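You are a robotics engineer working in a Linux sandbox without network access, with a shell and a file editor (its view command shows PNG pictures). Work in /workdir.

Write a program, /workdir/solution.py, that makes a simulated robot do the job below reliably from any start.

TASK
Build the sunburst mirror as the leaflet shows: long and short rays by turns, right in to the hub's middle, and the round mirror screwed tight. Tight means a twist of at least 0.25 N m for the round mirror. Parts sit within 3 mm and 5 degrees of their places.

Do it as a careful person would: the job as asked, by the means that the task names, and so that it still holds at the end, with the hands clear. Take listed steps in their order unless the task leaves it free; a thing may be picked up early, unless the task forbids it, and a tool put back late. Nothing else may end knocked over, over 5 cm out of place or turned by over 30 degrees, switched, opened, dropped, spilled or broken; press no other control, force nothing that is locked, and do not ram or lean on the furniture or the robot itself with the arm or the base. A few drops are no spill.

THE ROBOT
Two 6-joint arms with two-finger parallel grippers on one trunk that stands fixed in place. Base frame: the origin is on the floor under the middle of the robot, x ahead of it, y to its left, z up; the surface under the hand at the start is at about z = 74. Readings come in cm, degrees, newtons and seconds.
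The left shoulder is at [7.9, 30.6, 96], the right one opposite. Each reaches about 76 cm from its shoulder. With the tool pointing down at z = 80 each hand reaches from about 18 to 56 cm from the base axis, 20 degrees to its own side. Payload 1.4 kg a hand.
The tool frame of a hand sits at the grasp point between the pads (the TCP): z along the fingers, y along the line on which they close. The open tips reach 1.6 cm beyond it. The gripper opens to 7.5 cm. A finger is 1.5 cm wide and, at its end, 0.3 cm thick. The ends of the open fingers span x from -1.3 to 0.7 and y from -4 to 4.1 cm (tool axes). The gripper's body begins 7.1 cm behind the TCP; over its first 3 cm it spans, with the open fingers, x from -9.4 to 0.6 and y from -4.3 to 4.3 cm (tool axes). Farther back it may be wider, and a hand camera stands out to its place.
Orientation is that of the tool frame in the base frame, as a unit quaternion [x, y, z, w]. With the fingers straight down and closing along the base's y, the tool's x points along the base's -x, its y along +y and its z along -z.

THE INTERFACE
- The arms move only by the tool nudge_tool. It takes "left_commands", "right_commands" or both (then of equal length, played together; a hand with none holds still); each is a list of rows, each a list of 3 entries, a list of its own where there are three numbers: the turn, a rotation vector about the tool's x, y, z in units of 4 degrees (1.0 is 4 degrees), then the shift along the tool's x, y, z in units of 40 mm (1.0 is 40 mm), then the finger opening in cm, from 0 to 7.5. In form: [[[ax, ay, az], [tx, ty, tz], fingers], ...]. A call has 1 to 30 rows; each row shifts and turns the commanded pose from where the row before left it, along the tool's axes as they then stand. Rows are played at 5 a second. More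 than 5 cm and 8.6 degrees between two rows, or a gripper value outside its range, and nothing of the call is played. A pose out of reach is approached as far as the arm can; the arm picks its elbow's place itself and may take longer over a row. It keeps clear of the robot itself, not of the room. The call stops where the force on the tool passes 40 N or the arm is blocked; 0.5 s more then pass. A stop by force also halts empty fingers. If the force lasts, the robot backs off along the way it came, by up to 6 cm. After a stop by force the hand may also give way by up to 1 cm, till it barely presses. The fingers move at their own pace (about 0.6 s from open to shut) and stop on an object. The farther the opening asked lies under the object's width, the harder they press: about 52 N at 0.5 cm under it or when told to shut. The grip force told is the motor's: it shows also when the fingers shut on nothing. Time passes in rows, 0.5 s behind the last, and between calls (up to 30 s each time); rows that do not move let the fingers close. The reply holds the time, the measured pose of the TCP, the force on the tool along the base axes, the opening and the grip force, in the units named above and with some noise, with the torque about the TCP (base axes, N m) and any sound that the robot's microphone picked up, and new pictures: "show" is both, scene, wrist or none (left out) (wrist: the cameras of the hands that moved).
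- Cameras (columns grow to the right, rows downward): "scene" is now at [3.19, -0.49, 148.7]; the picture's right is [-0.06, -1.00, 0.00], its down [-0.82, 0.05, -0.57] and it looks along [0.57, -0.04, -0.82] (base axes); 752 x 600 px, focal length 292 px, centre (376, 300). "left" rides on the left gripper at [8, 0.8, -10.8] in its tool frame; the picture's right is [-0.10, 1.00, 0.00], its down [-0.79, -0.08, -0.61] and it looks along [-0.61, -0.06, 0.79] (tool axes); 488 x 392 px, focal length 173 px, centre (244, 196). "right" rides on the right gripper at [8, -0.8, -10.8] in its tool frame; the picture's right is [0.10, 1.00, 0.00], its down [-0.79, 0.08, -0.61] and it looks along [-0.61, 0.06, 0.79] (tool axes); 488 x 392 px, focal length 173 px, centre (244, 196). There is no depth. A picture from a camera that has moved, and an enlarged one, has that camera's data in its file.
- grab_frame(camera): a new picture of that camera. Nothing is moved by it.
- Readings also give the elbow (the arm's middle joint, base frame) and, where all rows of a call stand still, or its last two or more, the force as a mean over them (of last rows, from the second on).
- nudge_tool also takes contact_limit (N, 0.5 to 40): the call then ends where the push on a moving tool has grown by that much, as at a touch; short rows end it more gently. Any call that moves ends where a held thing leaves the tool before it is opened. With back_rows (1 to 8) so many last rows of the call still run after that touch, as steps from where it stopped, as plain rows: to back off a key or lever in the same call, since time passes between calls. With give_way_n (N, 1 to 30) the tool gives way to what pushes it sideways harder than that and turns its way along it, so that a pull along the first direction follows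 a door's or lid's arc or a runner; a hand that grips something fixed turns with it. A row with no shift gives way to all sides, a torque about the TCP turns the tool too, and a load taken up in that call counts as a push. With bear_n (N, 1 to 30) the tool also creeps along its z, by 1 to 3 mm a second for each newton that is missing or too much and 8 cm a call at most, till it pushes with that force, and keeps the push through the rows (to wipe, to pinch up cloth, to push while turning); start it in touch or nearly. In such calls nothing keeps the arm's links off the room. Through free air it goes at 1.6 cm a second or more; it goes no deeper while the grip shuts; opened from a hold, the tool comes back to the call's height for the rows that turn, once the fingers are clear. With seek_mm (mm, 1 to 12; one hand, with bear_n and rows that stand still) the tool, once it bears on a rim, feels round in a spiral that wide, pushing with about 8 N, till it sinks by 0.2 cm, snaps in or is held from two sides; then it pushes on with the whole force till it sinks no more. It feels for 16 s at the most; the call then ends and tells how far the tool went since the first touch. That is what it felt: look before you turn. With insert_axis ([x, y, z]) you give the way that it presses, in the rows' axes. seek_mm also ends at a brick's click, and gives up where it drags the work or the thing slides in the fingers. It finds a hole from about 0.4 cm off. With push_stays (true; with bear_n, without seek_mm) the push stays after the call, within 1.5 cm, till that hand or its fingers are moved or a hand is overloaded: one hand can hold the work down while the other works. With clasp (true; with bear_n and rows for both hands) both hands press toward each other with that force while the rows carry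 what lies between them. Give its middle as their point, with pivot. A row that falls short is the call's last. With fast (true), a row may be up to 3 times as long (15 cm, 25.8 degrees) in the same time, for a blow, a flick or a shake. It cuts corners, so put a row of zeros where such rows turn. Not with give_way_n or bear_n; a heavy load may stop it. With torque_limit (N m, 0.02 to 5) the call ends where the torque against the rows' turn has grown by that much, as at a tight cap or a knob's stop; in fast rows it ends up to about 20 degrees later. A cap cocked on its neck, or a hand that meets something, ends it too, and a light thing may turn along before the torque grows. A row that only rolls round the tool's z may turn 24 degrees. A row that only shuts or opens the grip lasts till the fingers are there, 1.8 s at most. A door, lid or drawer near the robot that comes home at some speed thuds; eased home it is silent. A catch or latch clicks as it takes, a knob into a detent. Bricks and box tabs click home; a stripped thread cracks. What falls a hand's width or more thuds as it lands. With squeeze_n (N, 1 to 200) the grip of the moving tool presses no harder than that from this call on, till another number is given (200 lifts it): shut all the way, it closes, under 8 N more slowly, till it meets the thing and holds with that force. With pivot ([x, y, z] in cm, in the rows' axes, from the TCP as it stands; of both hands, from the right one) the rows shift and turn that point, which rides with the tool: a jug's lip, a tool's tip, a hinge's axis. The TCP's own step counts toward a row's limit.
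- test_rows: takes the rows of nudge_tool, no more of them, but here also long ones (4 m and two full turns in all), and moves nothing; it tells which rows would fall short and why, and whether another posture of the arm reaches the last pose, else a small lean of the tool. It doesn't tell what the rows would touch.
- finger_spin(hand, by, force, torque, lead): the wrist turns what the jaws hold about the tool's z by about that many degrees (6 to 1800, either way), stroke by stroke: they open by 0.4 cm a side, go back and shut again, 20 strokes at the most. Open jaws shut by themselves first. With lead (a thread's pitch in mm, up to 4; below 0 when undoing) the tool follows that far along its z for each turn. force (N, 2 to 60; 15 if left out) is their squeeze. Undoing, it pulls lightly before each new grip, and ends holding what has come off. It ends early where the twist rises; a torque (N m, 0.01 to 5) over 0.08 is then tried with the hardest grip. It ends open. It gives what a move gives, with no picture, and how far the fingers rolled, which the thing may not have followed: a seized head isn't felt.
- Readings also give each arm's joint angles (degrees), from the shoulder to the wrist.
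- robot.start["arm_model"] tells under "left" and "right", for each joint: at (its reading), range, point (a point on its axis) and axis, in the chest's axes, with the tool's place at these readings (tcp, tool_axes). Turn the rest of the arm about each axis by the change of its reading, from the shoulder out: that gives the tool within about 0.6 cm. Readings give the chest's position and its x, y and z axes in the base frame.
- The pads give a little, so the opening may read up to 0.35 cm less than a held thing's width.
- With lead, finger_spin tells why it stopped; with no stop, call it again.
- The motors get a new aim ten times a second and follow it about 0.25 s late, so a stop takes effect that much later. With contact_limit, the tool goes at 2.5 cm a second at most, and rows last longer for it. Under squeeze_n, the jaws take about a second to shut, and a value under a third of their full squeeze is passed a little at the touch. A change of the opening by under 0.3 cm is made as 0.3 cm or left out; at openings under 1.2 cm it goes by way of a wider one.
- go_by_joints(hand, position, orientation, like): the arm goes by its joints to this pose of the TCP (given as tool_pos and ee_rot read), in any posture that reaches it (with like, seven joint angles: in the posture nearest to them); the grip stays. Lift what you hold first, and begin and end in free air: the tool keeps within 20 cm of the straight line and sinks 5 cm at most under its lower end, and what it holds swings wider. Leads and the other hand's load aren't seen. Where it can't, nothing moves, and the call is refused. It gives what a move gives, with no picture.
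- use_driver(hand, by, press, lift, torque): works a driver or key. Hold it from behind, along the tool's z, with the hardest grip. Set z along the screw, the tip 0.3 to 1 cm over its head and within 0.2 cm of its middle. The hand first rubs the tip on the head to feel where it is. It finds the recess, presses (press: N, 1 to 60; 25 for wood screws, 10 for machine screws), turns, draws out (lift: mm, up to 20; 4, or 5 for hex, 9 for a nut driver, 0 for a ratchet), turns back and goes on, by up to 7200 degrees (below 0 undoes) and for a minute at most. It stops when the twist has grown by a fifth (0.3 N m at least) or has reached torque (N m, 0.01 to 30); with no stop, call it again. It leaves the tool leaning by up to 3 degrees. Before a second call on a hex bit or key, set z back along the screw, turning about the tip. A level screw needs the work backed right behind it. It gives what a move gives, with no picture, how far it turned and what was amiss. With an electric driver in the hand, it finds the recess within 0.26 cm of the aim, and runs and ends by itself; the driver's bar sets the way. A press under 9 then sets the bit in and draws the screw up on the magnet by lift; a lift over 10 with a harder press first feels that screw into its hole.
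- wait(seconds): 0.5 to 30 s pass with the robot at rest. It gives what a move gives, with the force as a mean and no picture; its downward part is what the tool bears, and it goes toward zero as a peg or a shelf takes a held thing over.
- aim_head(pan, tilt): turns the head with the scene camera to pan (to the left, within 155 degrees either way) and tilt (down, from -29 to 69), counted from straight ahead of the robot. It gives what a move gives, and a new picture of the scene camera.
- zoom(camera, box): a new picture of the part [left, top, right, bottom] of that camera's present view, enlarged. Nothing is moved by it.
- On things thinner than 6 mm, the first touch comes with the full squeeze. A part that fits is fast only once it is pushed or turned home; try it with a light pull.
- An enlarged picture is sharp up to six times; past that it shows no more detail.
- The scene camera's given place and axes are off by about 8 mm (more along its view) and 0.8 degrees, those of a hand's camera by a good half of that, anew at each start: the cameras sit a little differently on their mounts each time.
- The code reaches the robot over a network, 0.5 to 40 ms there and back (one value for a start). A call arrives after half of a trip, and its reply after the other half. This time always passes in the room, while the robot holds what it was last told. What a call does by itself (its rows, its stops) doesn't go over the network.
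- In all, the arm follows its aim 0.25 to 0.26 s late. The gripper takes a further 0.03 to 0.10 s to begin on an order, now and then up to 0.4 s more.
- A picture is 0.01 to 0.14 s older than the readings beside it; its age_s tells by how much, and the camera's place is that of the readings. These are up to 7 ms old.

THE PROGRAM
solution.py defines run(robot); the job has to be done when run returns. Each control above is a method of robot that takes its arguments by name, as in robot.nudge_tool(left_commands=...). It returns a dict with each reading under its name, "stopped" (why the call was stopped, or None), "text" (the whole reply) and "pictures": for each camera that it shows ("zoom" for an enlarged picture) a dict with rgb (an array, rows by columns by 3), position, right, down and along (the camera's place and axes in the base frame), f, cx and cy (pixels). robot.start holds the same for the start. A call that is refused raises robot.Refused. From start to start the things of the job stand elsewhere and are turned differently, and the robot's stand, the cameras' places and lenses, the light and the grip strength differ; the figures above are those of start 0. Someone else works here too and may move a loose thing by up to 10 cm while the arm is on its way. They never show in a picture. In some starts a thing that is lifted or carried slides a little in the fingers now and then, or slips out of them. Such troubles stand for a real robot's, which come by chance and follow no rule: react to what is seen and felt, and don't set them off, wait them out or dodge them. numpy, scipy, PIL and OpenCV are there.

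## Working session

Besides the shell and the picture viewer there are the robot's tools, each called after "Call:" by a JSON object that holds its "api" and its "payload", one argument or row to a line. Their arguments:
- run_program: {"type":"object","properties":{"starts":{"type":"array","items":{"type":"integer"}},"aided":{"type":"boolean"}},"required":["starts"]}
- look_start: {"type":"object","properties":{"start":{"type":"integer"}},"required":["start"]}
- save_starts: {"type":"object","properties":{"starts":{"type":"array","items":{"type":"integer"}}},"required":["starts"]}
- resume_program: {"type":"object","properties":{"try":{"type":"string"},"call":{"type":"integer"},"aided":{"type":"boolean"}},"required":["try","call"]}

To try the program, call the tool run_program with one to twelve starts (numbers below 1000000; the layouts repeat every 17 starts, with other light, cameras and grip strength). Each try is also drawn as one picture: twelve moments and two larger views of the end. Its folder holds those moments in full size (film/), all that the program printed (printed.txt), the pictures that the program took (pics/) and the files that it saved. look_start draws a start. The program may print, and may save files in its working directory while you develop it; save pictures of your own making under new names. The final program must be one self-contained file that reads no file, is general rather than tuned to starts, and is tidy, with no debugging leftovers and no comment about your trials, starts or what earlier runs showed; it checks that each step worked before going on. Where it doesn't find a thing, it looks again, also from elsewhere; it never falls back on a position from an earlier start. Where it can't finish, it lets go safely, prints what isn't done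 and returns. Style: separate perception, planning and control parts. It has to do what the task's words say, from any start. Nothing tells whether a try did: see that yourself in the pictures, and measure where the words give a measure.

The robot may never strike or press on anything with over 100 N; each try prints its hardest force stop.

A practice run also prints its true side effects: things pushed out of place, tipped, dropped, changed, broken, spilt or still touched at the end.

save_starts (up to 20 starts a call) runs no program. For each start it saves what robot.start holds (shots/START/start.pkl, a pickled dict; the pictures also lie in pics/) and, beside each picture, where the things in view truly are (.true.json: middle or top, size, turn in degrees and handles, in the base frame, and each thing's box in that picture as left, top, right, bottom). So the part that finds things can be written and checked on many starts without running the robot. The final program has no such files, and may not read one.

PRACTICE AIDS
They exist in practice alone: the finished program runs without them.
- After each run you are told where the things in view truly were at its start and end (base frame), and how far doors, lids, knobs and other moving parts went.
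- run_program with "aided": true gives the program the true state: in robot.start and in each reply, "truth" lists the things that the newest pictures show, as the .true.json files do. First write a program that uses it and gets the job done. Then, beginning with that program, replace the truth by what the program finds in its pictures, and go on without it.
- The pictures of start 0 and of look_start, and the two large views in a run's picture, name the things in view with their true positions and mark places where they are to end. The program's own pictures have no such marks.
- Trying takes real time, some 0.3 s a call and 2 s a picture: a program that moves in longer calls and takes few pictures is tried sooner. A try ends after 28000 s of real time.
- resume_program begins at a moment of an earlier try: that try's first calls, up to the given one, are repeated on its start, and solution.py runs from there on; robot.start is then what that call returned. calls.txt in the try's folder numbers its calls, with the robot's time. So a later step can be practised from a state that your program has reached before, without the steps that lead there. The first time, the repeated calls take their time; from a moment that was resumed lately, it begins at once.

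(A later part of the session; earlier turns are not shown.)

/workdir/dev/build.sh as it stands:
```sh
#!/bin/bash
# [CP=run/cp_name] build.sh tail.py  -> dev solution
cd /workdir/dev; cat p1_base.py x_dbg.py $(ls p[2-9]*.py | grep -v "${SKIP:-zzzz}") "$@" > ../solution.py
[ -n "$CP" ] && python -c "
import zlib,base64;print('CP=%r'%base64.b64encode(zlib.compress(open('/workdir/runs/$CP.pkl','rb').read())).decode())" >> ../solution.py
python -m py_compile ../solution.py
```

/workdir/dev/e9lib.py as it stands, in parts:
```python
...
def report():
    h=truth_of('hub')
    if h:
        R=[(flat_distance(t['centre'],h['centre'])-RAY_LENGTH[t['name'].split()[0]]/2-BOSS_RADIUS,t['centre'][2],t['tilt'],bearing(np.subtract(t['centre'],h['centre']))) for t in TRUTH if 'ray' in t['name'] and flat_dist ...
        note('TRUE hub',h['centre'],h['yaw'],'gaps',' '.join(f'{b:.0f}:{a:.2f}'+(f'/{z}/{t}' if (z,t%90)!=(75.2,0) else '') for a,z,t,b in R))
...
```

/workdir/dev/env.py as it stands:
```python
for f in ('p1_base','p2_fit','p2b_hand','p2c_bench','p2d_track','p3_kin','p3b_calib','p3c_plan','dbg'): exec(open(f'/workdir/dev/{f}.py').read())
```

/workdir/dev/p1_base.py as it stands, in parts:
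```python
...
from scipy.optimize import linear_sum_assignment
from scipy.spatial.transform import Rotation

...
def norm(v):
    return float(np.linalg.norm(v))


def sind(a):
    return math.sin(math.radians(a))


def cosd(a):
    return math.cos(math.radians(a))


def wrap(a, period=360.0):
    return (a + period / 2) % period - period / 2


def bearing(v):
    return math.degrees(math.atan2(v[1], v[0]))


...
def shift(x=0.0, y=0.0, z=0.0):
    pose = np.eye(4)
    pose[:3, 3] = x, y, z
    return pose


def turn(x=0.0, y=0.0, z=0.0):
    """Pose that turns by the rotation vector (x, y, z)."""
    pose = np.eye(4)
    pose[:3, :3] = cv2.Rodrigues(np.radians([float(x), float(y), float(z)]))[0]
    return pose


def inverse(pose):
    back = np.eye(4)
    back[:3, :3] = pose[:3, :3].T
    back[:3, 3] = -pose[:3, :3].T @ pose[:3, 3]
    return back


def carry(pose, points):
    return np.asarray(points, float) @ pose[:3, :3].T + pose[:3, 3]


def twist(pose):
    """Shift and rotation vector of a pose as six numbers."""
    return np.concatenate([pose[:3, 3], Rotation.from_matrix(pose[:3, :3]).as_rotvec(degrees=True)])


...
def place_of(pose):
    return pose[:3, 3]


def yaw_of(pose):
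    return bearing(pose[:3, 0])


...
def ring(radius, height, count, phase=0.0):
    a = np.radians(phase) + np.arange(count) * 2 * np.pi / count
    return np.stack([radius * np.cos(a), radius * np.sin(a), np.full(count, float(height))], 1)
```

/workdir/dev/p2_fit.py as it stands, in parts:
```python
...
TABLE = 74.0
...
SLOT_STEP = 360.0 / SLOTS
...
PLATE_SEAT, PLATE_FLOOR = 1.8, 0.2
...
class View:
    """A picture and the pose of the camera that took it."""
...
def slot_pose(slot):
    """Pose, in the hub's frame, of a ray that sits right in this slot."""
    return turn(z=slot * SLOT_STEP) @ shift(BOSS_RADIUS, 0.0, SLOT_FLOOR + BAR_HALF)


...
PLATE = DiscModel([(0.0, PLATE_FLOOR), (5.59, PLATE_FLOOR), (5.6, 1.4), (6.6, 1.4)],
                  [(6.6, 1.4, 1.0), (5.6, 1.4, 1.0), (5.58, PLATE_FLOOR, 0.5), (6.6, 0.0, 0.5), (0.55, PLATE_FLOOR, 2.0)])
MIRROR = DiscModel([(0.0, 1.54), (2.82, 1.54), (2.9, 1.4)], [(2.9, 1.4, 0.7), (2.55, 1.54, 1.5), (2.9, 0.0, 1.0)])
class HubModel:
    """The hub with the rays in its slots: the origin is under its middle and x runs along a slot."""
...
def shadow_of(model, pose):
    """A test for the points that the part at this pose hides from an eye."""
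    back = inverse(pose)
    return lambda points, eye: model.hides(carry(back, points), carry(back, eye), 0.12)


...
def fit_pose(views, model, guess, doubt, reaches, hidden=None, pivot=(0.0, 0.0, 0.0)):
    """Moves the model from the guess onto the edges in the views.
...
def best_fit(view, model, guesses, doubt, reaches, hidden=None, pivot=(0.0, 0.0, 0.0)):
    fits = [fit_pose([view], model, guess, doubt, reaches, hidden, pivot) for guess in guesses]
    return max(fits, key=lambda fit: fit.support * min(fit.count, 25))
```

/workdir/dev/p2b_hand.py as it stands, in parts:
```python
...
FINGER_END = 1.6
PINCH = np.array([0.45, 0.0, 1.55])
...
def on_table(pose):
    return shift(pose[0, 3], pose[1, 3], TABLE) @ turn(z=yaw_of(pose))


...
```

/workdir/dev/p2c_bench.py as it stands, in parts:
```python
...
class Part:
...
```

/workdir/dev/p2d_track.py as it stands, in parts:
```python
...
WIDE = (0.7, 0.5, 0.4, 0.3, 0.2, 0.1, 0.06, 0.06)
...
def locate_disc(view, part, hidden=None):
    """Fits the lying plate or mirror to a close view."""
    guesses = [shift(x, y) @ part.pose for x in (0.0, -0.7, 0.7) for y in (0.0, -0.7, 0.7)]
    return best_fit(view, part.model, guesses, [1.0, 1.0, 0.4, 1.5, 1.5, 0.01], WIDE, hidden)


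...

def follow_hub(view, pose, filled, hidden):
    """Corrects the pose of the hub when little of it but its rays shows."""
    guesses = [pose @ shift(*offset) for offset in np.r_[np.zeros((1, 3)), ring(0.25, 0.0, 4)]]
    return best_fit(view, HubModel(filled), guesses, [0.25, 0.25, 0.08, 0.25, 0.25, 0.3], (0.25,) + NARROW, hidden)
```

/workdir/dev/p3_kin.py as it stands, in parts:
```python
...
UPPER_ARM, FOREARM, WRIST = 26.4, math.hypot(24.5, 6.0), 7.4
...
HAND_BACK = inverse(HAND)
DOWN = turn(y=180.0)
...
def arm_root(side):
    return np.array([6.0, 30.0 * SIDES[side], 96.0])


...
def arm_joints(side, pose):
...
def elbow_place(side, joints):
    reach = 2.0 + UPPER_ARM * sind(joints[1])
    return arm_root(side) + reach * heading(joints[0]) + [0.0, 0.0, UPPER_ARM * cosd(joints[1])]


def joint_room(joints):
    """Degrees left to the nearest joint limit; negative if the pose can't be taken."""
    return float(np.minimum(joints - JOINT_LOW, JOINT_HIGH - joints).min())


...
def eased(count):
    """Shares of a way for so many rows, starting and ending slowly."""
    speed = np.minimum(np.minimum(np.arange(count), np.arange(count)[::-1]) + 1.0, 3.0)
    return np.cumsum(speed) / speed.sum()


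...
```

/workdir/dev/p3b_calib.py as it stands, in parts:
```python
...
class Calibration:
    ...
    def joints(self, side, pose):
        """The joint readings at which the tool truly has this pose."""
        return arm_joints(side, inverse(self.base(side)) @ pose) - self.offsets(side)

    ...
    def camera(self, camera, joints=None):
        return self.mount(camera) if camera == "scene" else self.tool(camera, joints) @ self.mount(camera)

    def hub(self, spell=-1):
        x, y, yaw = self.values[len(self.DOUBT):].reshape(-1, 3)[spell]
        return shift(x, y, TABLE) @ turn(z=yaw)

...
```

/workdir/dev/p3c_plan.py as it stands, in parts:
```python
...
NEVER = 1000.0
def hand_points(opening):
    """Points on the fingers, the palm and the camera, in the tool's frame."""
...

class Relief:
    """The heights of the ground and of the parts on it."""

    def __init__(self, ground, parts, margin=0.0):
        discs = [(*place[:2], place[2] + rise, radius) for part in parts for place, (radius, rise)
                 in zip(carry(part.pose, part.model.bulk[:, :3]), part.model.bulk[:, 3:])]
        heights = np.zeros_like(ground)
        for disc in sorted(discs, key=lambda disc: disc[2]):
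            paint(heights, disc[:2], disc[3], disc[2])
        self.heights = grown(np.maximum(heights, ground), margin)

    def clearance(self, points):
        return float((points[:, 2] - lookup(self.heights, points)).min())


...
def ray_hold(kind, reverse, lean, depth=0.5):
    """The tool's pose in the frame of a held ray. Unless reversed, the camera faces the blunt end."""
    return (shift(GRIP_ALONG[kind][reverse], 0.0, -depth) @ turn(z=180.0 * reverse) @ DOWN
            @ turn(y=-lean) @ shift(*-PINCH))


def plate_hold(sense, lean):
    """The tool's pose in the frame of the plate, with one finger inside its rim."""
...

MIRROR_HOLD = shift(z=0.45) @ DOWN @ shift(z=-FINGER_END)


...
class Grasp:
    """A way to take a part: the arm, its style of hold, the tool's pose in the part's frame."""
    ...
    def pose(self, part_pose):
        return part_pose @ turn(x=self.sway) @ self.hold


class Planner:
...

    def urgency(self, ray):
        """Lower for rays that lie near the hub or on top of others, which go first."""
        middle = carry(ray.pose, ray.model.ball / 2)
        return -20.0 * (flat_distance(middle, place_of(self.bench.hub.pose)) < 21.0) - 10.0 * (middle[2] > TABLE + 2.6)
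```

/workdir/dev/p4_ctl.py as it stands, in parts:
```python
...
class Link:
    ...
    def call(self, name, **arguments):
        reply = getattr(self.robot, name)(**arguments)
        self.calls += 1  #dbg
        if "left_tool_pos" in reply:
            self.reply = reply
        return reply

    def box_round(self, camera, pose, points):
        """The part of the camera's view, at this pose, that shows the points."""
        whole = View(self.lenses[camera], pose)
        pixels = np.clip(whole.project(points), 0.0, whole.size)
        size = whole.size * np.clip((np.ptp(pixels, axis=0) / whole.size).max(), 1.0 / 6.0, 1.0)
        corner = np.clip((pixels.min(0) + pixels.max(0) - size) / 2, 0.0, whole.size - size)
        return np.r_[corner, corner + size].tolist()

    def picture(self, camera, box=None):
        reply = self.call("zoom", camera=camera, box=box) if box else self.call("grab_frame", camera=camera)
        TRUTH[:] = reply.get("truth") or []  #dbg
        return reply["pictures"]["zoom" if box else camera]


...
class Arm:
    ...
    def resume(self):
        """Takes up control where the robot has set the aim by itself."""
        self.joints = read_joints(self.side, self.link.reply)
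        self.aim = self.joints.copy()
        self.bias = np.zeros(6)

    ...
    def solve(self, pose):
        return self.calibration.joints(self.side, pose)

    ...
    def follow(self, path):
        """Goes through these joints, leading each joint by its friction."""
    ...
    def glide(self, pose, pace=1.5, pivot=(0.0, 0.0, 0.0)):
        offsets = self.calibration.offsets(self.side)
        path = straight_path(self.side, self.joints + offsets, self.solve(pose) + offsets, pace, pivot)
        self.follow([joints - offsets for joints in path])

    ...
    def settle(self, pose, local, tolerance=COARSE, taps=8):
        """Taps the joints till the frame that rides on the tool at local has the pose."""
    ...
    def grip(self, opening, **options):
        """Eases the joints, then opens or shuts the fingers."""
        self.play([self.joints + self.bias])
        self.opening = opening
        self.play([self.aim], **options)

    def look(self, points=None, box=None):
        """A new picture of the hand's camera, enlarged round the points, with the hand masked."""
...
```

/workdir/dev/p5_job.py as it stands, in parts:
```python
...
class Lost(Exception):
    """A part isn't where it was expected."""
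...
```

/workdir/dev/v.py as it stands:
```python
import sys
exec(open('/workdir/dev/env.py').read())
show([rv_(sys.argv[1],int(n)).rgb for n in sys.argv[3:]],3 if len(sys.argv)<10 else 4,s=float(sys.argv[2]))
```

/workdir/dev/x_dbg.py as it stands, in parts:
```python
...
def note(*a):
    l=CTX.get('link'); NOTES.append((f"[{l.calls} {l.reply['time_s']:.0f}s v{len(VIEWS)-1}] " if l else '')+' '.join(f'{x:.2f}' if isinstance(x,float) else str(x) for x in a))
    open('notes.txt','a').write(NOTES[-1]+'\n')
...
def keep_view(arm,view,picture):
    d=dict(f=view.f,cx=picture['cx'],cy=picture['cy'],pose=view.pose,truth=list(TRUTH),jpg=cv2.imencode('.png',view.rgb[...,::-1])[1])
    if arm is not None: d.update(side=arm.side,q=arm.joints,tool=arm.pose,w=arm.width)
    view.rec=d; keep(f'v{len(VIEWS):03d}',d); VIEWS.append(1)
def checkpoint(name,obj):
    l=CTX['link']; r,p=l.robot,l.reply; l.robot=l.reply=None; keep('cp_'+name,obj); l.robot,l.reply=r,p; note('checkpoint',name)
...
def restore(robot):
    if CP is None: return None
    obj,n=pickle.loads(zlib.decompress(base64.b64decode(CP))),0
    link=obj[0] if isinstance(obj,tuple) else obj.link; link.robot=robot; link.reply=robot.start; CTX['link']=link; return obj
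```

View /tmp/a.png

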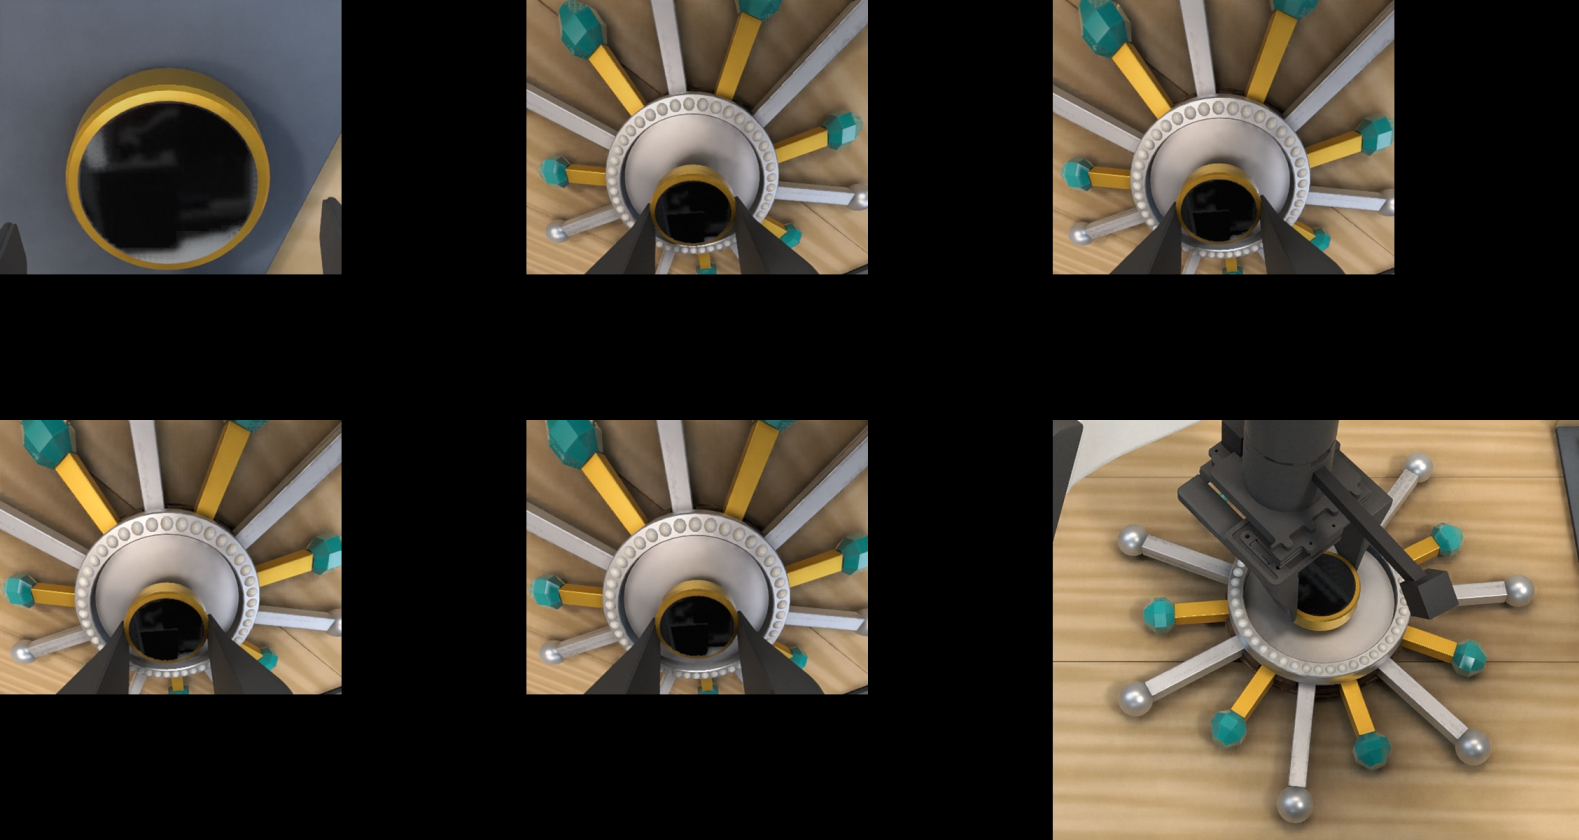

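```bash
cd /workdir/dev; cat >> e9lib.py <<'E'
def rep2():
    note('TRUE',[(t['name'][:9],t['centre'],t['yaw'],t['tilt']) for t in TRUTH if 'ray' not in t['name'] and 'leaf' not in t['name']]); report()
def scene(H,r=17):
    cal=H.calibration; p=H.link.picture('scene',H.link.box_round('scene',cal.camera('scene'),carry(H.bench.hub.pose,ring(r,1,12)))); keep_view(None,View(p,cal.camera('scene')),p); rep2()
E
cat > e12.py <<'E'
def run(robot):
    H=restore(robot); b=H.bench; arm=H.arms['left']
    note(arm.joints,twist(arm.pose))
    for k in range(3):
        r=H.link.call('finger_spin',hand='left',by=720,force=15,torque=.3,lead=1.25); arm.resume()
        note({k:v for k,v in r.items() if k.startswith('left') or k in('stopped',)} if k==0 else '',[l for l in r['text'].split('\n') if not l.startswith(('left_','right_','chest','head'))]); note(arm.joints,twist(arm.pose)); scene(H)
E
CP=023_start0/cp_on ./build.sh e9lib.py e12.py
```

```text
(no output)
```

Call:
{"api": "resume_program", "payload": {
  "try": "023_start0",
  "call": 652,
  "aided": true
}}

```text
start 0: the program ran to its end; ended at 900 s after 6 calls; force stops 0; side effects: none; picture: runs/024_start0/film.png
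truly, at the start (base frame, cm): slotted hub middle [42.0, -12.9, 75.6], turned 119.0 degrees; long ray middle [28.3, 27.4, 76.0], turned 77.0 degrees; short ray middle [23.0, -28.4, 75.0], turned 88.0 degrees; long ray middle [32.6, 26.4, 76.0], turned 77.0 degrees; short ray middle [31.6, -31.4, 76.0], turned -90.0 degrees; long ray middle [36.8, 25.4, 76.0], turned 77.0 degrees; short ray middle [36.0, -31.4, 76.0], turned -90.0 degrees; long ray middle [41.0, 24.4, 76.0], turned 77.0 degrees; short ray middle [40.3, -31.4, 76.0], turned -90.0 degrees; long ray middle [45.3, 23.5, 76.0], turned 77.0 degrees; short ray middle [44.7, -31.4, 76.0], turned -90.0 degrees; long ray middle [49.5, 22.5, 76.0], turned 77.0 degrees; short ray middle [49.0, -31.4, 76.0], turned -90.0 degrees; long ray middle [53.7, 21.5, 76.0], turned 77.0 degrees; short ray middle [53.4, -31.4, 76.0], turned -90.0 degrees; pearl rimmed plate middle [28.7, -45.8, 75.5], turned 2.0 degrees
truly, at the end (base frame, cm): slotted hub middle [39.7, -6.0, 75.6], turned 120.0 degrees; long ray middle [43.4, 3.1, 75.2], turned 68.0 degrees; short ray middle [32.9, -1.4, 75.2], turned 146.0 degrees; long ray middle [32.5, -12.9, 75.2], turned -136.0 degrees; short ray middle [43.8, -13.1, 75.2], turned -61.0 degrees; long ray middle [34.8, 2.6, 75.2], turned 119.0 degrees; short ray middle [39.1, 2.1, 75.2], turned 94.0 degrees; long ray middle [29.9, -4.7, 75.2], turned 173.0 degrees; short ray middle [45.7, -0.4, 75.2], turned 43.0 degrees; long ray middle [40.5, -16.0, 75.2], turned -85.0 degrees; short ray middle [31.8, -8.4, 75.2], turned -163.0 degrees; long ray middle [47.9, -11.6, 75.2], turned -34.0 degrees; short ray middle [36.7, -13.6, 75.2], turned -112.0 degrees; pearl rimmed plate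 middle [39.7, -6.1, 76.5], turned 75.0 degrees; round mirror middle [39.7, -6.0, 77.5], turned -78.0 degrees; short ray board middle [40.8, -39.5, 75.8], turned -90.0 degrees
```

```bash
cd /workdir; cut -c1-900 runs/024_start0/notes.txt; cd dev; python v.py 024_start0 0.6 0 2
```

```text
[652 861s v-1] [-43.12  63.49  50.53  66.99   3.26 -80.92] [ 40.14  -6.07  78.91 -62.87 167.36   1.98]
[653 896s v-1] {'stopped': 'the grip shut on nothing', 'left_tool_pos': [39.03, -5.96, 81.34], 'left_ee_rot': [-0.319, 0.947, 0.036, 0.012], 'left_force': [-0.7, 0.0, -0.3], 'left_mean force': [-0.01, 0.03, 0.1], 'left_wrist_torque': [-0.01, 0.01, 0.01], 'left_width': 0.0, 'left_grasp_force': 40.3, 'left_joint angles': [43.4, 63.3, 0.0, 45.8, 73.9, 93.2, 80.6], 'left_elbow': [24.61, 12.4, 107.9]} ['time_s: 895.9', 'fingers rolled: 0.0', 'strokes: 0', 'stopped: the grip shut on nothing']
[653 896s v-1] [-43.41  63.29  45.83  73.9    3.17 -80.65] [ 39.46  -5.88  81.17 -62.37 168.56   4.73]
[654 896s v0] TRUE [('slotted h', [39.7, -6.0, 75.6], 120.0, 0), ('pearl rim', [39.7, -6.1, 76.5], 75.0, 0)]
[654 896s v0] TRUE hub [39.7, -6.0, 75.6] 120.00 gaps 68:-0.08 146:0.01 -136:0.07 -60:-0.00 120:-0.00 94:-0.08 172:-0.01 -9:0.00 16:0.00 43:0.01 -85:0.13 -163:0.06 -34:0.03 -112:-0.03
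[655 898s v0]  ['time_s: 898.0', 'fingers rolled: 0.0', 'strokes: 0', 'stopped: the jaws are shut, and hold nothing']
[655 898s v0] [-43.41  63.29  45.83  73.9    3.17 -80.65] [ 39.46  -5.88  81.17 -62.37 168.56   4.73]
[656 898s v1] TRUE [('slotted h', [39.7, -6.0, 75.6], 120.0, 0), ('pearl rim', [39.7, -6.1, 76.5], 75.0, 0)]
[656 898s v1] TRUE hub [39.7, -6.0, 75.6] 120.00 gaps 68:-0.08 146:0.01 -136:0.07 -60:-0.00 120:-0.00 94:-0.08 172:-0.01 -9:0.00 16:0.00 43:0.01 -85:0.13 -163:0.06 -34:0.03 -112:-0.03
[657 900s v1]  ['time_s: 900.0', 'fingers rolled: 0.0', 'strokes: 0', 'stopped: the jaws are shut, and hold nothing']
[657 900s v1] [-43.41  63.29  45.83  73.9    3.17 -80.65] [ 39.46  -5.88  81.17 -62.37 168.56   4.73]
[658 900s v2] TRUE [('slotted h', [39.7, -6.0, 75.6], 120.0, 0), ('pearl rim', [39.7, -6.1, 76.5], 75.0, 0)]
[658 900s v2] TRUE hub [39.7, -6.0, 75.6] 120.00 gaps 68:-0.08 146:0.01 -136:0.07 -60:-0.00 120:-0.00 94:-0.08 172:-0.01 -9:0.00 16:0.00 43:0.01 -85:0.13 -163:0.06 -34:0.03 -112:-0.03
```

View /tmp/a.png

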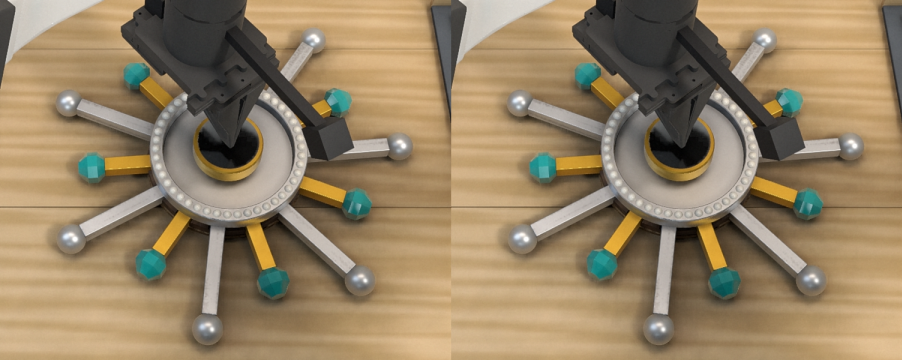

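```bash
cd /workdir/dev; cat >> e9lib.py <<'E'
def brief(r): return [l for l in r['text'].split('\n') if not l.startswith(('left_','right_','chest','head'))]
E
cat > e12.py <<'E'
def run(robot):
    H=restore(robot); b=H.bench; arm=H.arms['left']; note(twist(arm.pose),H.link.reply['left_force'])
    r=H.link.call('wait',seconds=.5); note(brief(r),r['left_force'],r['left_tool_pos'])
    arm.grip(7.0); note(twist(arm.pose),H.link.reply['left_force']); scene(H)
    p=shift(z=-.2)@arm.pose; arm.settle(p,np.eye(4)); note(twist(arm.pose))
    for kw in (dict(by=60),dict(by=180,lead=1.25),dict(by=360,lead=1.25,torque=.3)):
        r=H.link.call('finger_spin',hand='left',**kw); arm.resume()
        note(kw,brief(r),r['left_width'],r['left_force']); note(arm.joints,twist(arm.pose)); scene(H)
E
CP=023_start0/cp_on ./build.sh e9lib.py e12.py
```

```text
(no output)
```

Call:
{"api": "resume_program", "payload": {
  "try": "023_start0",
  "call": 652,
  "aided": true
}}

```text
start 0: the program ran to its end; ended at 934 s after 12 calls; force stops 0; side effects: none; picture: runs/025_start0/film.png
truly, at the start (base frame, cm): slotted hub middle [42.0, -12.9, 75.6], turned 119.0 degrees; long ray middle [28.3, 27.4, 76.0], turned 77.0 degrees; short ray middle [23.0, -28.4, 75.0], turned 88.0 degrees; long ray middle [32.6, 26.4, 76.0], turned 77.0 degrees; short ray middle [31.6, -31.4, 76.0], turned -90.0 degrees; long ray middle [36.8, 25.4, 76.0], turned 77.0 degrees; short ray middle [36.0, -31.4, 76.0], turned -90.0 degrees; long ray middle [41.0, 24.4, 76.0], turned 77.0 degrees; short ray middle [40.3, -31.4, 76.0], turned -90.0 degrees; long ray middle [45.3, 23.5, 76.0], turned 77.0 degrees; short ray middle [44.7, -31.4, 76.0], turned -90.0 degrees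; long ray middle [49.5, 22.5, 76.0], turned 77.0 degrees; short ray middle [49.0, -31.4, 76.0], turned -90.0 degrees; long ray middle [53.7, 21.5, 76.0], turned 77.0 degrees; short ray middle [53.4, -31.4, 76.0], turned -90.0 degrees; pearl rimmed plate middle [28.7, -45.8, 75.5], turned 2.0 degrees
truly, at the end (base frame, cm): slotted hub middle [39.9, -5.4, 75.6], turned 109.0 degrees; long ray middle [45.3, 2.9, 75.2], turned 56.0 degrees; short ray middle [34.1, 0.4, 75.2], turned 136.0 degrees; long ray middle [31.5, -10.7, 75.2], turned -147.0 degrees; short ray middle [42.7, -13.3, 75.2], turned -70.0 degrees; long ray middle [36.7, 4.0, 75.2], turned 109.0 degrees; short ray middle [40.9, 2.7, 75.2], turned 82.0 degrees; long ray middle [30.6, -2.2, 75.2], turned 162.0 degrees; long ray middle [49.7, -4.2, 75.2], turned 7.0 degrees; short ray middle [46.9, -1.1, 75.2], turned 31.0 degrees; long ray middle [38.9, -15.4, 75.2], turned -95.0 degrees; short ray middle [31.7, -6.3, 75.2], turned -173.0 degrees; long ray middle [47.1, -12.5, 75.2], turned -44.0 degrees; short ray middle [35.5, -12.4, 75.2], turned -121.0 degrees; pearl rimmed plate middle [40.0, -5.4, 76.5], turned 64.0 degrees; round mirror middle [42.4, -4.2, 77.6], turned -80.0 degrees
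```

```bash
cd /workdir; cut -c1-400 runs/025_start0/notes.txt
```

```text
[652 861s v-1] [ 40.14  -6.07  78.91 -62.87 167.36   1.98] [-2.2, 1.7, 1.6]
[653 862s v-1] ['time_s: 862.2'] [-1.7, 1.7, 1.3] [39.73, -6.19, 79.08]
[655 864s v-1] [ 40.16  -6.12  78.97 -62.93 167.3    1.74] [0.7, -0.7, -0.1]
[656 864s v0] TRUE [('slotted h', [39.7, -6.0, 75.6], 120.0, 0), ('pearl rim', [39.7, -6.1, 76.5], 75.0, 0), ('round mir', [39.7, -6.0, 77.5], -78.0, 0)]
[656 864s v0] TRUE hub [39.7, -6.0, 75.6] 120.00 gaps 68:-0.08 146:0.01 -136:0.07 -61:-0.05 120:-0.00 94:-0.08 172:-0.01 16:0.00 43:-0.06 -85:0.13 -163:0.06 -34:0.03 -112:-0.03
[658 866s v0] [ 40.26  -6.16  78.83 -62.82 167.18   1.28]
[659 884s v0] {'by': 60} ['time_s: 884.2', 'fingers rolled: 31.0', 'strokes: 2', 'stopped: the arm has no room for the strokes'] 5.74 [-4.1, 4.2, 1.0]
[659 884s v0] [-43.82  67.91  41.95  71.16   3.58 -61.32] [ 39.8   -5.88  78.87 -32.39 175.8    2.6 ]
[660 884s v1] TRUE [('slotted h', [39.8, -5.6, 75.6], 115.0, 0), ('pearl rim', [39.8, -5.7, 76.5], 70.0, 0), ('round mir', [39.8, -5.6, 77.5], -90.0, 0)]
[660 884s v1] TRUE hub [39.8, -5.6, 75.6] 115.00 gaps 63:-0.06 140:-0.03 -142:0.14 -66:0.13 115:-0.10 89:-0.10 167:0.05 11:-0.02 37:-0.06 -91:0.20 -167:-0.00 -40:0.11 -117:0.07
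[661 913s v1] {'by': 180, 'lead': 1.25} ['time_s: 912.6', 'fingers rolled: 41.0', 'strokes: 2', 'stopped: the arm has no room for the strokes'] 5.31 [-2.1, 0.5, 0.8]
[661 913s v1] [-44.05  78.22  17.53  84.67   4.16 -48.3 ] [ 40.65  -6.02  80.49 -11.84 177.72   2.72]
[662 913s v2] TRUE [('slotted h', [39.9, -5.4, 75.6], 109.0, 0), ('pearl rim', [40.0, -5.4, 76.5], 65.0, 0), ('round mir', [42.4, -5.4, 78.7], -126.0, 14)]
[662 913s v2] TRUE hub [39.9, -5.4, 75.6] 109.00 gaps 57:-0.05 135:0.00 -148:0.17 -70:0.18 109:-0.06 83:-0.04 161:0.03 7:-0.03 32:-0.07 -96:0.16 -174:0.05 -45:0.21 -122:0.07
[663 934s v2] {'by': 360, 'lead': 1.25, 'torque': 0.3} ['time_s: 933.8', 'fingers rolled: 0.0', 'strokes: 0', 'stopped: the grip shut on nothing'] 0.00 [-0.2, 0.8, -0.4]
[663 934s v2] [-42.72  61.65  50.23  69.23   3.01 -96.11] [ 40.99  -6.47  80.6  -85.05 157.39   1.74]
[664 934s v3] TRUE [('slotted h', [39.9, -5.4, 75.6], 109.0, 0), ('pearl rim', [40.0, -5.4, 76.5], 64.0, 0), ('round mir', [42.4, -4.2, 77.6], -80.0, 13)]
[664 934s v3] TRUE hub [39.9, -5.4, 75.6] 109.00 gaps 57:0.00 135:0.00 -148:0.03 -70:0.18 109:0.03 83:-0.04 161:-0.06 7:-0.03 32:0.02 -96:0.15 -174:0.05 -45:0.21 -122:0.07
```

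```bash
cd /workdir/dev; cat > t25.py <<'E'
exec(open('/workdir/dev/env.py').read())
for d in (36,40,44,47,50,53,56):
    out=[]
    for lean in (-15,-8,0,8,15,22,29,36):
        hold=shift(z=.85)@DOWN@turn(y=-lean)@shift(-.12,0,-1.05)
        ok=[y for y in range(-180,180,5) if joint_room(arm_joints('left',shift(6+d,30,76.3)@turn(z=y)@hold))>4]
        runs=np.split(ok,np.where(np.diff(ok)>5)[0]+1) if ok else []
        out.append(f'{lean}:'+','.join(f'{r[0]}..{r[-1]}' for r in runs))
    print(d,' | '.join(out))
E
python t25.py
```

```text
36 -15:-120..120 | -8:-115..115 | 0:-115..115 | 8:-110..110 | 15:-105..105 | 22:-100..100 | 29:-95..95 | 36:-95..95
40 -15:-120..120 | -8:-115..115 | 0:-115..115 | 8:-110..110 | 15:-105..105 | 22:-100..100 | 29:-100..100 | 36:-95..95
44 -15:-115..-50,50..115 | -8:-115..115 | 0:-110..110 | 8:-110..110 | 15:-105..105 | 22:-100..100 | 29:-100..100 | 36:-95..95
47 -15:-115..-70,70..115 | -8:-115..-55,55..115 | 0:-110..110 | 8:-110..110 | 15:-105..105 | 22:-100..100 | 29:-100..100 | 36:-95..95
50 -15:-115..-85,85..115 | -8:-115..-80,80..115 | 0:-110..-65,65..110 | 8:-110..110 | 15:-105..105 | 22:-105..105 | 29:-100..100 | 36:-95..95
53 -15:-115..-100,100..115 | -8:-115..-100,100..115 | 0:-110..-105,105..110 | 8: | 15:-65..65 | 22:-75..75 | 29:-80..80 | 36:-80..80
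56 -15:-115..-115,115..115 | -8: | 0: | 8: | 15: | 22:-40..40 | 29:-60..60 | 36:-65..65
```

```bash
cd /workdir/dev; cat > e12.py <<'E'
def mirror_hold(lean): return shift(z=.85)@DOWN@turn(y=-lean)@shift(-.12,0,-1.05)
def run(robot):
    H=restore(robot); b=H.bench; arm=H.arms['left']; hold=mirror_hold(15)
    m=arm.pose@H.load.pose; arm.grip(7.4); H.load=None; c=shift(*place_of(m)); c[2,3]-=.1
    az=bearing(place_of(c)-arm_root('left'))
    def P(y,dz=0): return shift(z=dz)@c@turn(z=az+y)@hold
    def sweep(a,z,dz=0,step=7.5):
        n=math.ceil(abs(a-z)/step)+2; arm.follow([arm.solve(P(a+t*(z-a),dz*t)) for t in eased(n)])
    def see():
        v=arm.look(carry(c,ring(11,0,12))); f=locate_disc(v,Part('mirror',c)); cov=[shadow_of(MIRROR,f.pose),shadow_of(PLATE,b.hub.pose@shift(z=PLATE_SEAT))]
        g=[b.hub.pose@turn(z=a) for a in (0,-4,-8,-12,-16,-20,4)]; hid=lambda p,e: np.any([k(p,e) for k in cov],0)
        h=best_fit(v,HubModel(b.filled),g,[.5,.5,.2,.6,.6,3],WIDE[1:],hid); b.hub.pose=on_table(h.pose)
        note(' see',twist(inverse(h.pose)@f.pose)[:5],f.support,'hub',twist(h.pose),h.support,'d',place_of(f.pose)-place_of(c)); return f.pose,h.pose
    arm.glide(P(95,2.5)); arm.glide(P(95),.8)
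    for k in range(6):
        f,h=see(); c[:3,3]=place_of(f); pin=inverse(hold)
        arm.settle(P(95)@pin,pin,[.08,.08,.12,1.5,1.5,3]); arm.grip(0.,squeeze_n=30); w=arm.width; p0=twist(inverse(P(95))@arm.pose)
        sweep(95,-95,-.07); r=H.link.reply; note('stroke',k,w,p0,twist(inverse(P(-95))@arm.pose),r['left_wrist_torque'],r['left_force'],brief(r)[1:])
        arm.grip(7.4); sweep(-95,95); scene(H)
E
CP=023_start0/cp_on ./build.sh e9lib.py e12.py
```

```text
(no output)
```

Call:
{"api": "resume_program", "payload": {
  "try": "023_start0",
  "call": 652,
  "aided": true
}}

```text
start 0: the program ran to its end; ended at 992 s after 74 calls; force stops 0; side effects: none; picture: runs/026_start0/film.png
truly, at the start (base frame, cm): slotted hub middle [42.0, -12.9, 75.6], turned 119.0 degrees; long ray middle [28.3, 27.4, 76.0], turned 77.0 degrees; short ray middle [23.0, -28.4, 75.0], turned 88.0 degrees; long ray middle [32.6, 26.4, 76.0], turned 77.0 degrees; short ray middle [31.6, -31.4, 76.0], turned -90.0 degrees; long ray middle [36.8, 25.4, 76.0], turned 77.0 degrees; short ray middle [36.0, -31.4, 76.0], turned -90.0 degrees; long ray middle [41.0, 24.4, 76.0], turned 77.0 degrees; short ray middle [40.3, -31.4, 76.0], turned -90.0 degrees; long ray middle [45.3, 23.5, 76.0], turned 77.0 degrees; short ray middle [44.7, -31.4, 76.0], turned -90.0 degrees; long ray middle [49.5, 22.5, 76.0], turned 77.0 degrees; short ray middle [49.0, -31.4, 76.0], turned -90.0 degrees; long ray middle [53.7, 21.5, 76.0], turned 77.0 degrees; short ray middle [53.4, -31.4, 76.0], turned -90.0 degrees; pearl rimmed plate middle [28.7, -45.8, 75.5], turned 2.0 degrees
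truly, at the end (base frame, cm): slotted hub middle [39.2, -5.9, 75.6], turned 111.0 degrees; long ray middle [44.2, 2.8, 75.2], turned 61.0 degrees; short ray middle [33.2, -0.3, 75.2], turned 138.0 degrees; long ray middle [31.0, -11.4, 75.2], turned -145.0 degrees; short ray middle [42.2, -13.5, 75.2], turned -68.0 degrees; long ray middle [35.6, 3.3, 75.2], turned 112.0 degrees; short ray middle [39.9, 2.3, 75.2], turned 86.0 degrees; long ray middle [29.8, -3.0, 75.2], turned 164.0 degrees; long ray middle [49.0, -4.4, 75.2], turned 9.0 degrees; short ray middle [46.0, -1.3, 75.2], turned 35.0 degrees; long ray middle [38.5, -15.8, 75.2], turned -94.0 degrees; short ray middle [31.1, -7.1, 75.2], turned -171.0 degrees; long ray middle [46.5, -12.6, 75.2], turned -42.0 degrees; short ray middle [35.1, -12.9, 75.2], turned -119.0 degrees; pearl rimmed plate middle [39.3, -5.9, 76.5], turned 66.0 degrees; round mirror middle [39.2, -5.9, 77.1], turned -138.0 degrees
```

```bash
cd /workdir; cut -c1-250 runs/026_start0/notes.txt
```

```text
[657 867s v0]  see [ 0.04  0.07  2.99 -0.13  0.38] 0.98 hub [ 40.15  -6.14  73.8   -0.09  -0.13 119.71] 0.93 d [-0.12 -0.12  0.12]
[662 878s v0] stroke 0 5.65 [-0.05 -0.03 -0.02  0.22  0.72  0.66] [ 0.16 -0.04  0.01 -0.06 -0.04 -0.89] [0.23, 0.06, 0.07] [-3.2, 2.1, 1.2] ["left joints allow a turn about the tool's z of: [10.0, -40.0]"]
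[666 886s v1] TRUE [('slotted h', [39.6, -6.1, 75.6], 118.0, 0), ('pearl rim', [39.6, -6.2, 76.5], 73.0, 0), ('round mir', [39.6, -6.1, 77.5], 93.0, 0)]
[666 886s v1] TRUE hub [39.6, -6.1, 75.6] 118.00 gaps 66:0.04 144:-0.04 -138:0.02 -62:-0.01 118:-0.01 92:0.01 170:0.05 15:0.02 41:0.02 -87:0.01 -164:0.00 -36:0.06 -113:-0.05
[667 886s v2]  see [0.02 0.04 2.87 0.23 0.09] 0.98 hub [ 40.1   -6.17  73.86  -0.42  -0.09 117.86] 0.91 d [-0.04 -0.03 -0.05]
[672 897s v2] stroke 1 5.71 [-0.08 -0.   -0.01 -0.62  0.55 -0.77] [ 0.21 -0.04  0.07 -0.02  0.17 -0.49] [-0.02, -0.04, 0.03] [-3.1, 4.0, -1.1] ["left joints allow a turn about the tool's z of: [10.0, -40.0]"]
[676 905s v3] TRUE [('slotted h', [39.6, -6.1, 75.6], 117.0, 0), ('pearl rim', [39.6, -6.2, 76.5], 73.0, 0), ('round mir', [39.6, -6.1, 77.4], -97.0, 0)]
[676 905s v3] TRUE hub [39.6, -6.1, 75.6] 117.00 gaps 66:0.08 143:0.02 -139:0.02 -62:-0.06 118:-0.06 91:0.00 170:0.06 14:-0.00 41:-0.04 -88:0.11 -165:-0.03 -37:-0.04 -114:-0.01
[677 905s v4]  see [-0.    0.03  2.8  -0.04  0.04] 0.98 hub [ 40.04  -6.17  73.85  -0.24  -0.07 117.39] 0.91 d [-0.03 -0.01 -0.07]
[683 917s v4] stroke 2 5.64 [-0.13 -0.04 -0.19 -0.64  0.67 -0.49] [ 0.18 -0.03 -0.19  0.03  0.27 -0.32] [-0.12, -0.14, 0.04] [-1.8, 2.6, 0.4] ["left joints allow a turn about the tool's z of: [10.0, -40.0]"]
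[687 925s v5] TRUE [('slotted h', [39.6, -6.1, 75.6], 116.0, 0), ('pearl rim', [39.6, -6.2, 76.5], 71.0, 0), ('round mir', [39.6, -6.1, 77.3], 72.0, 0)]
[687 925s v5] TRUE hub [39.6, -6.1, 75.6] 116.00 gaps 65:0.03 142:0.00 -141:0.05 -64:-0.06 117:-0.02 91:0.00 168:0.02 13:-0.03 40:-0.03 -89:0.10 -167:0.02 -38:-0.06 -115:-0.01
[688 925s v6]  see [-0.03  0.01  2.72 -0.48  0.18] 0.98 hub [ 39.96  -6.15  73.89   0.13  -0.2  116.34] 0.93 d [-0.04 -0.   -0.05]
[699 942s v6] stroke 3 5.70 [-0.06 -0.06  0.11 -0.59  1.03 -0.39] [ 0.29 -0.05  0.09  0.15  0.26 -0.48] [-0.1, -0.14, 0.05] [-3.6, 4.5, -0.4] ["left joints allow a turn about the tool's z of: [10.0, -40.0]"]
[703 950s v7] TRUE [('slotted h', [39.5, -6.1, 75.6], 115.0, 0), ('pearl rim', [39.6, -6.2, 76.5], 70.0, 0), ('round mir', [39.5, -6.1, 77.3], -118.0, 0)]
[703 950s v7] TRUE hub [39.5, -6.1, 75.6] 115.00 gaps 64:0.12 141:-0.02 -142:0.06 -65:-0.01 115:-0.06 89:0.00 167:-0.05 13:0.05 38:0.06 -90:0.10 -167:-0.00 -39:-0.01 -116:-0.06
[704 950s v8]  see [-0.03  0.01  2.66 -0.43  0.25] 0.98 hub [ 39.9   -6.13  73.88   0.22  -0.18 115.37] 0.93 d [-0.06  0.01 -0.07]
[710 963s v8] stroke 4 5.65 [-0.26  0.01 -0.09 -0.84  0.55 -0.6 ] [ 0.19 -0.07 -0.17  0.2   0.12 -0.42] [-0.13, -0.19, 0.06] [-4.2, 4.1, 0.3] ["left joints allow a turn about the tool's z of: [10.0, -40.0]"]
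[714 971s v9] TRUE [('slotted h', [39.5, -6.0, 75.6], 114.0, 0), ('pearl rim', [39.5, -6.1, 76.5], 69.0, 0), ('round mir', [39.5, -6.0, 77.2], 52.0, 0)]
[714 971s v9] TRUE hub [39.5, -6.0, 75.6] 114.00 gaps 63:-0.02 140:-0.03 -143:0.02 -66:-0.01 114:-0.01 89:0.00 166:-0.00 12:0.00 37:-0.06 -92:0.10 -169:-0.04 -40:0.04 -117:0.03
[715 971s v10]  see [-0.02  0.01  2.59 -0.35  0.24] 0.97 hub [ 39.86  -6.08  73.85   0.14  -0.23 114.09] 0.93 d [-0.04  0.06 -0.09]
[722 984s v10] stroke 5 5.71 [-0.13  0.06  0.04 -0.76  0.58 -0.5 ] [ 0.17 -0.25 -0.02  0.51  0.31 -0.58] [-0.09, -0.21, 0.05] [-4.2, 3.7, 0.3] ["left joints allow a turn about the tool's z of: [10.0, -40.0]"]
[726 992s v11] TRUE [('slotted h', [39.2, -5.9, 75.6], 111.0, 0), ('pearl rim', [39.3, -5.9, 76.5], 66.0, 0), ('round mir', [39.2, -5.9, 77.1], -138.0, 0)]
[726 992s v11] TRUE hub [39.2, -5.9, 75.6] 111.00 gaps 60:0.13 137:0.01 -146:-0.03 -68:-0.03 111:-0.02 85:0.03 163:-0.06 9:0.01 34:0.01 -94:0.02 -172:-0.01 -43:0.01 -120:-0.09
```

```bash
cd /workdir/dev; python - <<'E'
s=open('p3c_plan.py').read()
s=s.replace('''MIRROR_HOLD = shift(z=0.45) @ DOWN @ shift(z=-FINGER_END)
''','''def mirror_hold(lean):
    """The tool's pose in the frame of the mirror. A lean keeps the wrist still while the hand turns."""
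    return shift(z=0.92) @ DOWN @ turn(y=-lean) @ shift(-0.12, 0.0, -1.05)
''')
s=s.replace('''@ turn(y=-lean) @ shift(*-PINCH)


def mirror''','''@ turn(y=-lean) @ shift(*-PINCH + [0.5, 0.0, 0.0])


def mirror''')
s=s.replace('''class Relief:''','''def arm_points(side, joints, tool):
    """Points on the hand, the wrist and the forearm."""
    wrist = place_of(tool @ HAND_BACK)
    bend = wrist - WRIST * turn(z=joints[0])[:3, :3] @ [sind(joints[1:4].sum()), 0.0, cosd(joints[1:4].sum())]
    spine = [carry(tool, [-4.4, 0.0, -9.0]), wrist, bend, elbow_place(side, joints)]
    links = np.concatenate([np.linspace(a, b, 5) for a, b in zip(spine, spine[1:])])
    return np.concatenate([carry(tool, hand_points(4.0)[::2])] + [links + 4.5 * out for out in np.r_[np.eye(3), -np.eye(3)]])


class Relief:''')
s=s.replace('''    def urgency(self''','''    def stroke(self, side, centre):
        """The hold and the first and last yaw of the widest turn that the arm can give the mirror."""
        ahead, options = bearing(centre - arm_root(side)), []
        for lean, half in itertools.product((15.0, 22.0, 29.0), range(95, 20, -5)):
            tools = [shift(*centre) @ turn(z=ahead + share * half) @ mirror_hold(lean) for share in (-1.0, -0.5, 0.0, 0.5, 1.0)]
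            if min(joint_room(self.calibration.joints(side, tool)) for tool in tools) > 6.0:
                options.append((half - 2.0 * lean, lean, half))
        if not options:
            return None
        _, lean, half = max(options)
        return mirror_hold(lean), ahead + half, ahead - half

    def steadying(self, side, other, centre):
        """A grasp of a long ray by the other arm, and the yaw at which tightening leaves it most room."""
        hold, first, last = self.stroke(side, centre)

        def cloud(arm_side, tool):
            return arm_points(arm_side, self.calibration.joints(arm_side, tool), tool)

        turns = {yaw: cKDTree(np.concatenate([cloud(side, shift(*centre) @ turn(z=yaw - gone) @ hold) for gone in (0.0, 25.0, 50.0)]))
                 for yaw in np.arange(first, min(last + 50.0, first - 1.0), -15.0)}
        relief, hand, best = self.relief(), hand_points(3.6), (0.0, None)
        slots = [slot for slot, kind in self.bench.filled.items() if kind == "long"]
        for slot, reverse, lean in itertools.product(slots, (False, True), range(-30, 46, 15)):
            grasp = Grasp(other, None, shift(3.0, 0.0, 0.1) @ ray_hold("long", reverse, lean), 0.0, 3.6)
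            tool = grasp.pose(self.bench.hub.pose @ slot_pose(slot))
            strain = max(self.strain(other, tool), self.strain(other, tool @ shift(z=-4.0)))
            if strain < NEVER and relief.clearance(carry(tool, hand)) > -0.1:
                points = cloud(other, tool)
                for yaw, tree in turns.items():
                    merit = min(tree.query(points)[0].min(), 9.0) - strain - abs(lean) / 30.0
                    if merit > best[0]:
                        best = (merit, (grasp, slot, yaw))
        note("steady", best[0], best[1][1:], twist(best[1][0].hold))  #dbg
        return best[1]

    def urgency(self''')
open('p3c_plan.py','w').write(s)
s=open('p1_base.py').read()
s=s.replace('''from scipy.spatial.transform''','''from scipy.spatial import cKDTree
from scipy.spatial.transform''')
open('p1_base.py','w').write(s)
s=open('p2d_track.py').read()
s=s.replace('''def follow_hub(''','''def locate_turned_hub(view, pose, filled, hidden):
    """Fits the hub under the plate when it may have turned by any angle."""
    model, doubt = HubModel(filled), [0.5, 0.5, 0.2, 0.6, 0.6, 3.0]
    fit = fit_pose([view], model, pose, doubt, WIDE[1:], hidden)
    if fit.support < 0.8:
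        guesses = [pose @ turn(z=share * SLOT_STEP) for share in np.arange(-6, 6) / 6.0]
        fit = best_fit(view, model, guesses, doubt, WIDE, hidden)
    return fit


def follow_hub(''')
open('p2d_track.py','w').write(s)
E
cat > p6_screw.py <<'E'


class ScrewWork:
    """Runs the mirror down its thread and tightens it while the other hand holds a ray."""

    def __init__(self, hands):
        self.hands, self.bench, self.planner = hands, hands.bench, hands.planner

    def sight(self, arm):
        """Finds mirror and hub; gives how far the hub has turned and how high the mirror stands on it."""
        hub, mirror = self.bench.hub, self.bench.stacked[-1]
        view = arm.look(carry(mirror.pose, ring(11.0, 0.0, 12)))
        disc = locate_disc(view, mirror)
        guess = shift(*place_of(disc.pose)[:2], TABLE) @ turn(z=yaw_of(hub.pose))
        covers = [shadow_of(MIRROR, disc.pose), shadow_of(PLATE, guess @ shift(z=PLATE_SEAT))]
        seat = locate_turned_hub(view, guess, self.bench.filled, lambda p, e: covers[0](p, e) | covers[1](p, e))
        off = twist(inverse(seat.pose) @ disc.pose)
        turned = wrap(yaw_of(seat.pose) - yaw_of(hub.pose))
        note("   see", off[:5], disc.support, "hub", twist(seat.pose), seat.support, turned)  #dbg
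        if disc.support < 0.6 or seat.support < 0.6 or norm(off[:2]) > 0.4:
            raise Lost("the mirror isn't on the stud")
        mirror.pose, hub.pose = shift(*place_of(disc.pose)), on_table(seat.pose)
        self.bench.stacked[0].pose = hub.pose @ shift(z=PLATE_SEAT)
        return turned, off[2]

    def wind(self, arm, hold, start, end, sink=0.0):
        """Turns the hand about the mirror's axis."""
        centre = self.bench.stacked[-1].pose
        arm.follow([arm.solve(shift(z=-sink * share) @ centre @ turn(z=start + share * (end - start)) @ hold)
                    for share in eased(math.ceil(abs(end - start) / 7.5) + 2)])

    def clasp(self, arm, hold, yaw):
        middle = inverse(hold)
        arm.settle(self.bench.stacked[-1].pose @ turn(z=yaw), middle, [0.09, 0.09, 0.15, 1.5, 1.5, 3.0], 5)
        arm.grip(0.0, squeeze_n=30.0)
        if arm.width < 5.2:
            raise Lost("the fingers missed the mirror")

    def run_down(self, arm):
        hold, first, last = self.planner.stroke(arm.side, place_of(self.bench.stacked[-1].pose))
        for _ in range(40):
            turned, height = self.sight(arm)
            if abs(turned) > 8.0 and height < 2.4:
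                return
            self.clasp(arm, hold, first)
            self.wind(arm, hold, first, last, 0.125 * (first - last) / 360.0)
            note("  stroke", self.hands.link.reply[arm.side + "_wrist_torque"])  #dbg
            arm.grip(7.4)
            self.wind(arm, hold, last, first)
E
cat > e12.py <<'E'
def run(robot):
    H=restore(robot); b=H.bench; arm=H.arms['left']; S=ScrewWork(H)
    m=arm.pose@H.load.pose; arm.grip(7.4); H.load=None; c=shift(*place_of(m)); c[2,3]-=.1; b.stacked.append(Part('mirror',c))
    hold,first,last=H.planner.stroke('left',place_of(c)); note(first,last)
    arm.glide(shift(z=2.5)@c@turn(z=first)@hold); arm.glide(c@turn(z=first)@hold,.8)
    S.run_down(arm); scene(H); checkpoint('seated',H)
E
CP=023_start0/cp_on ./build.sh e9lib.py e12.py
```

```text
(no output)
```

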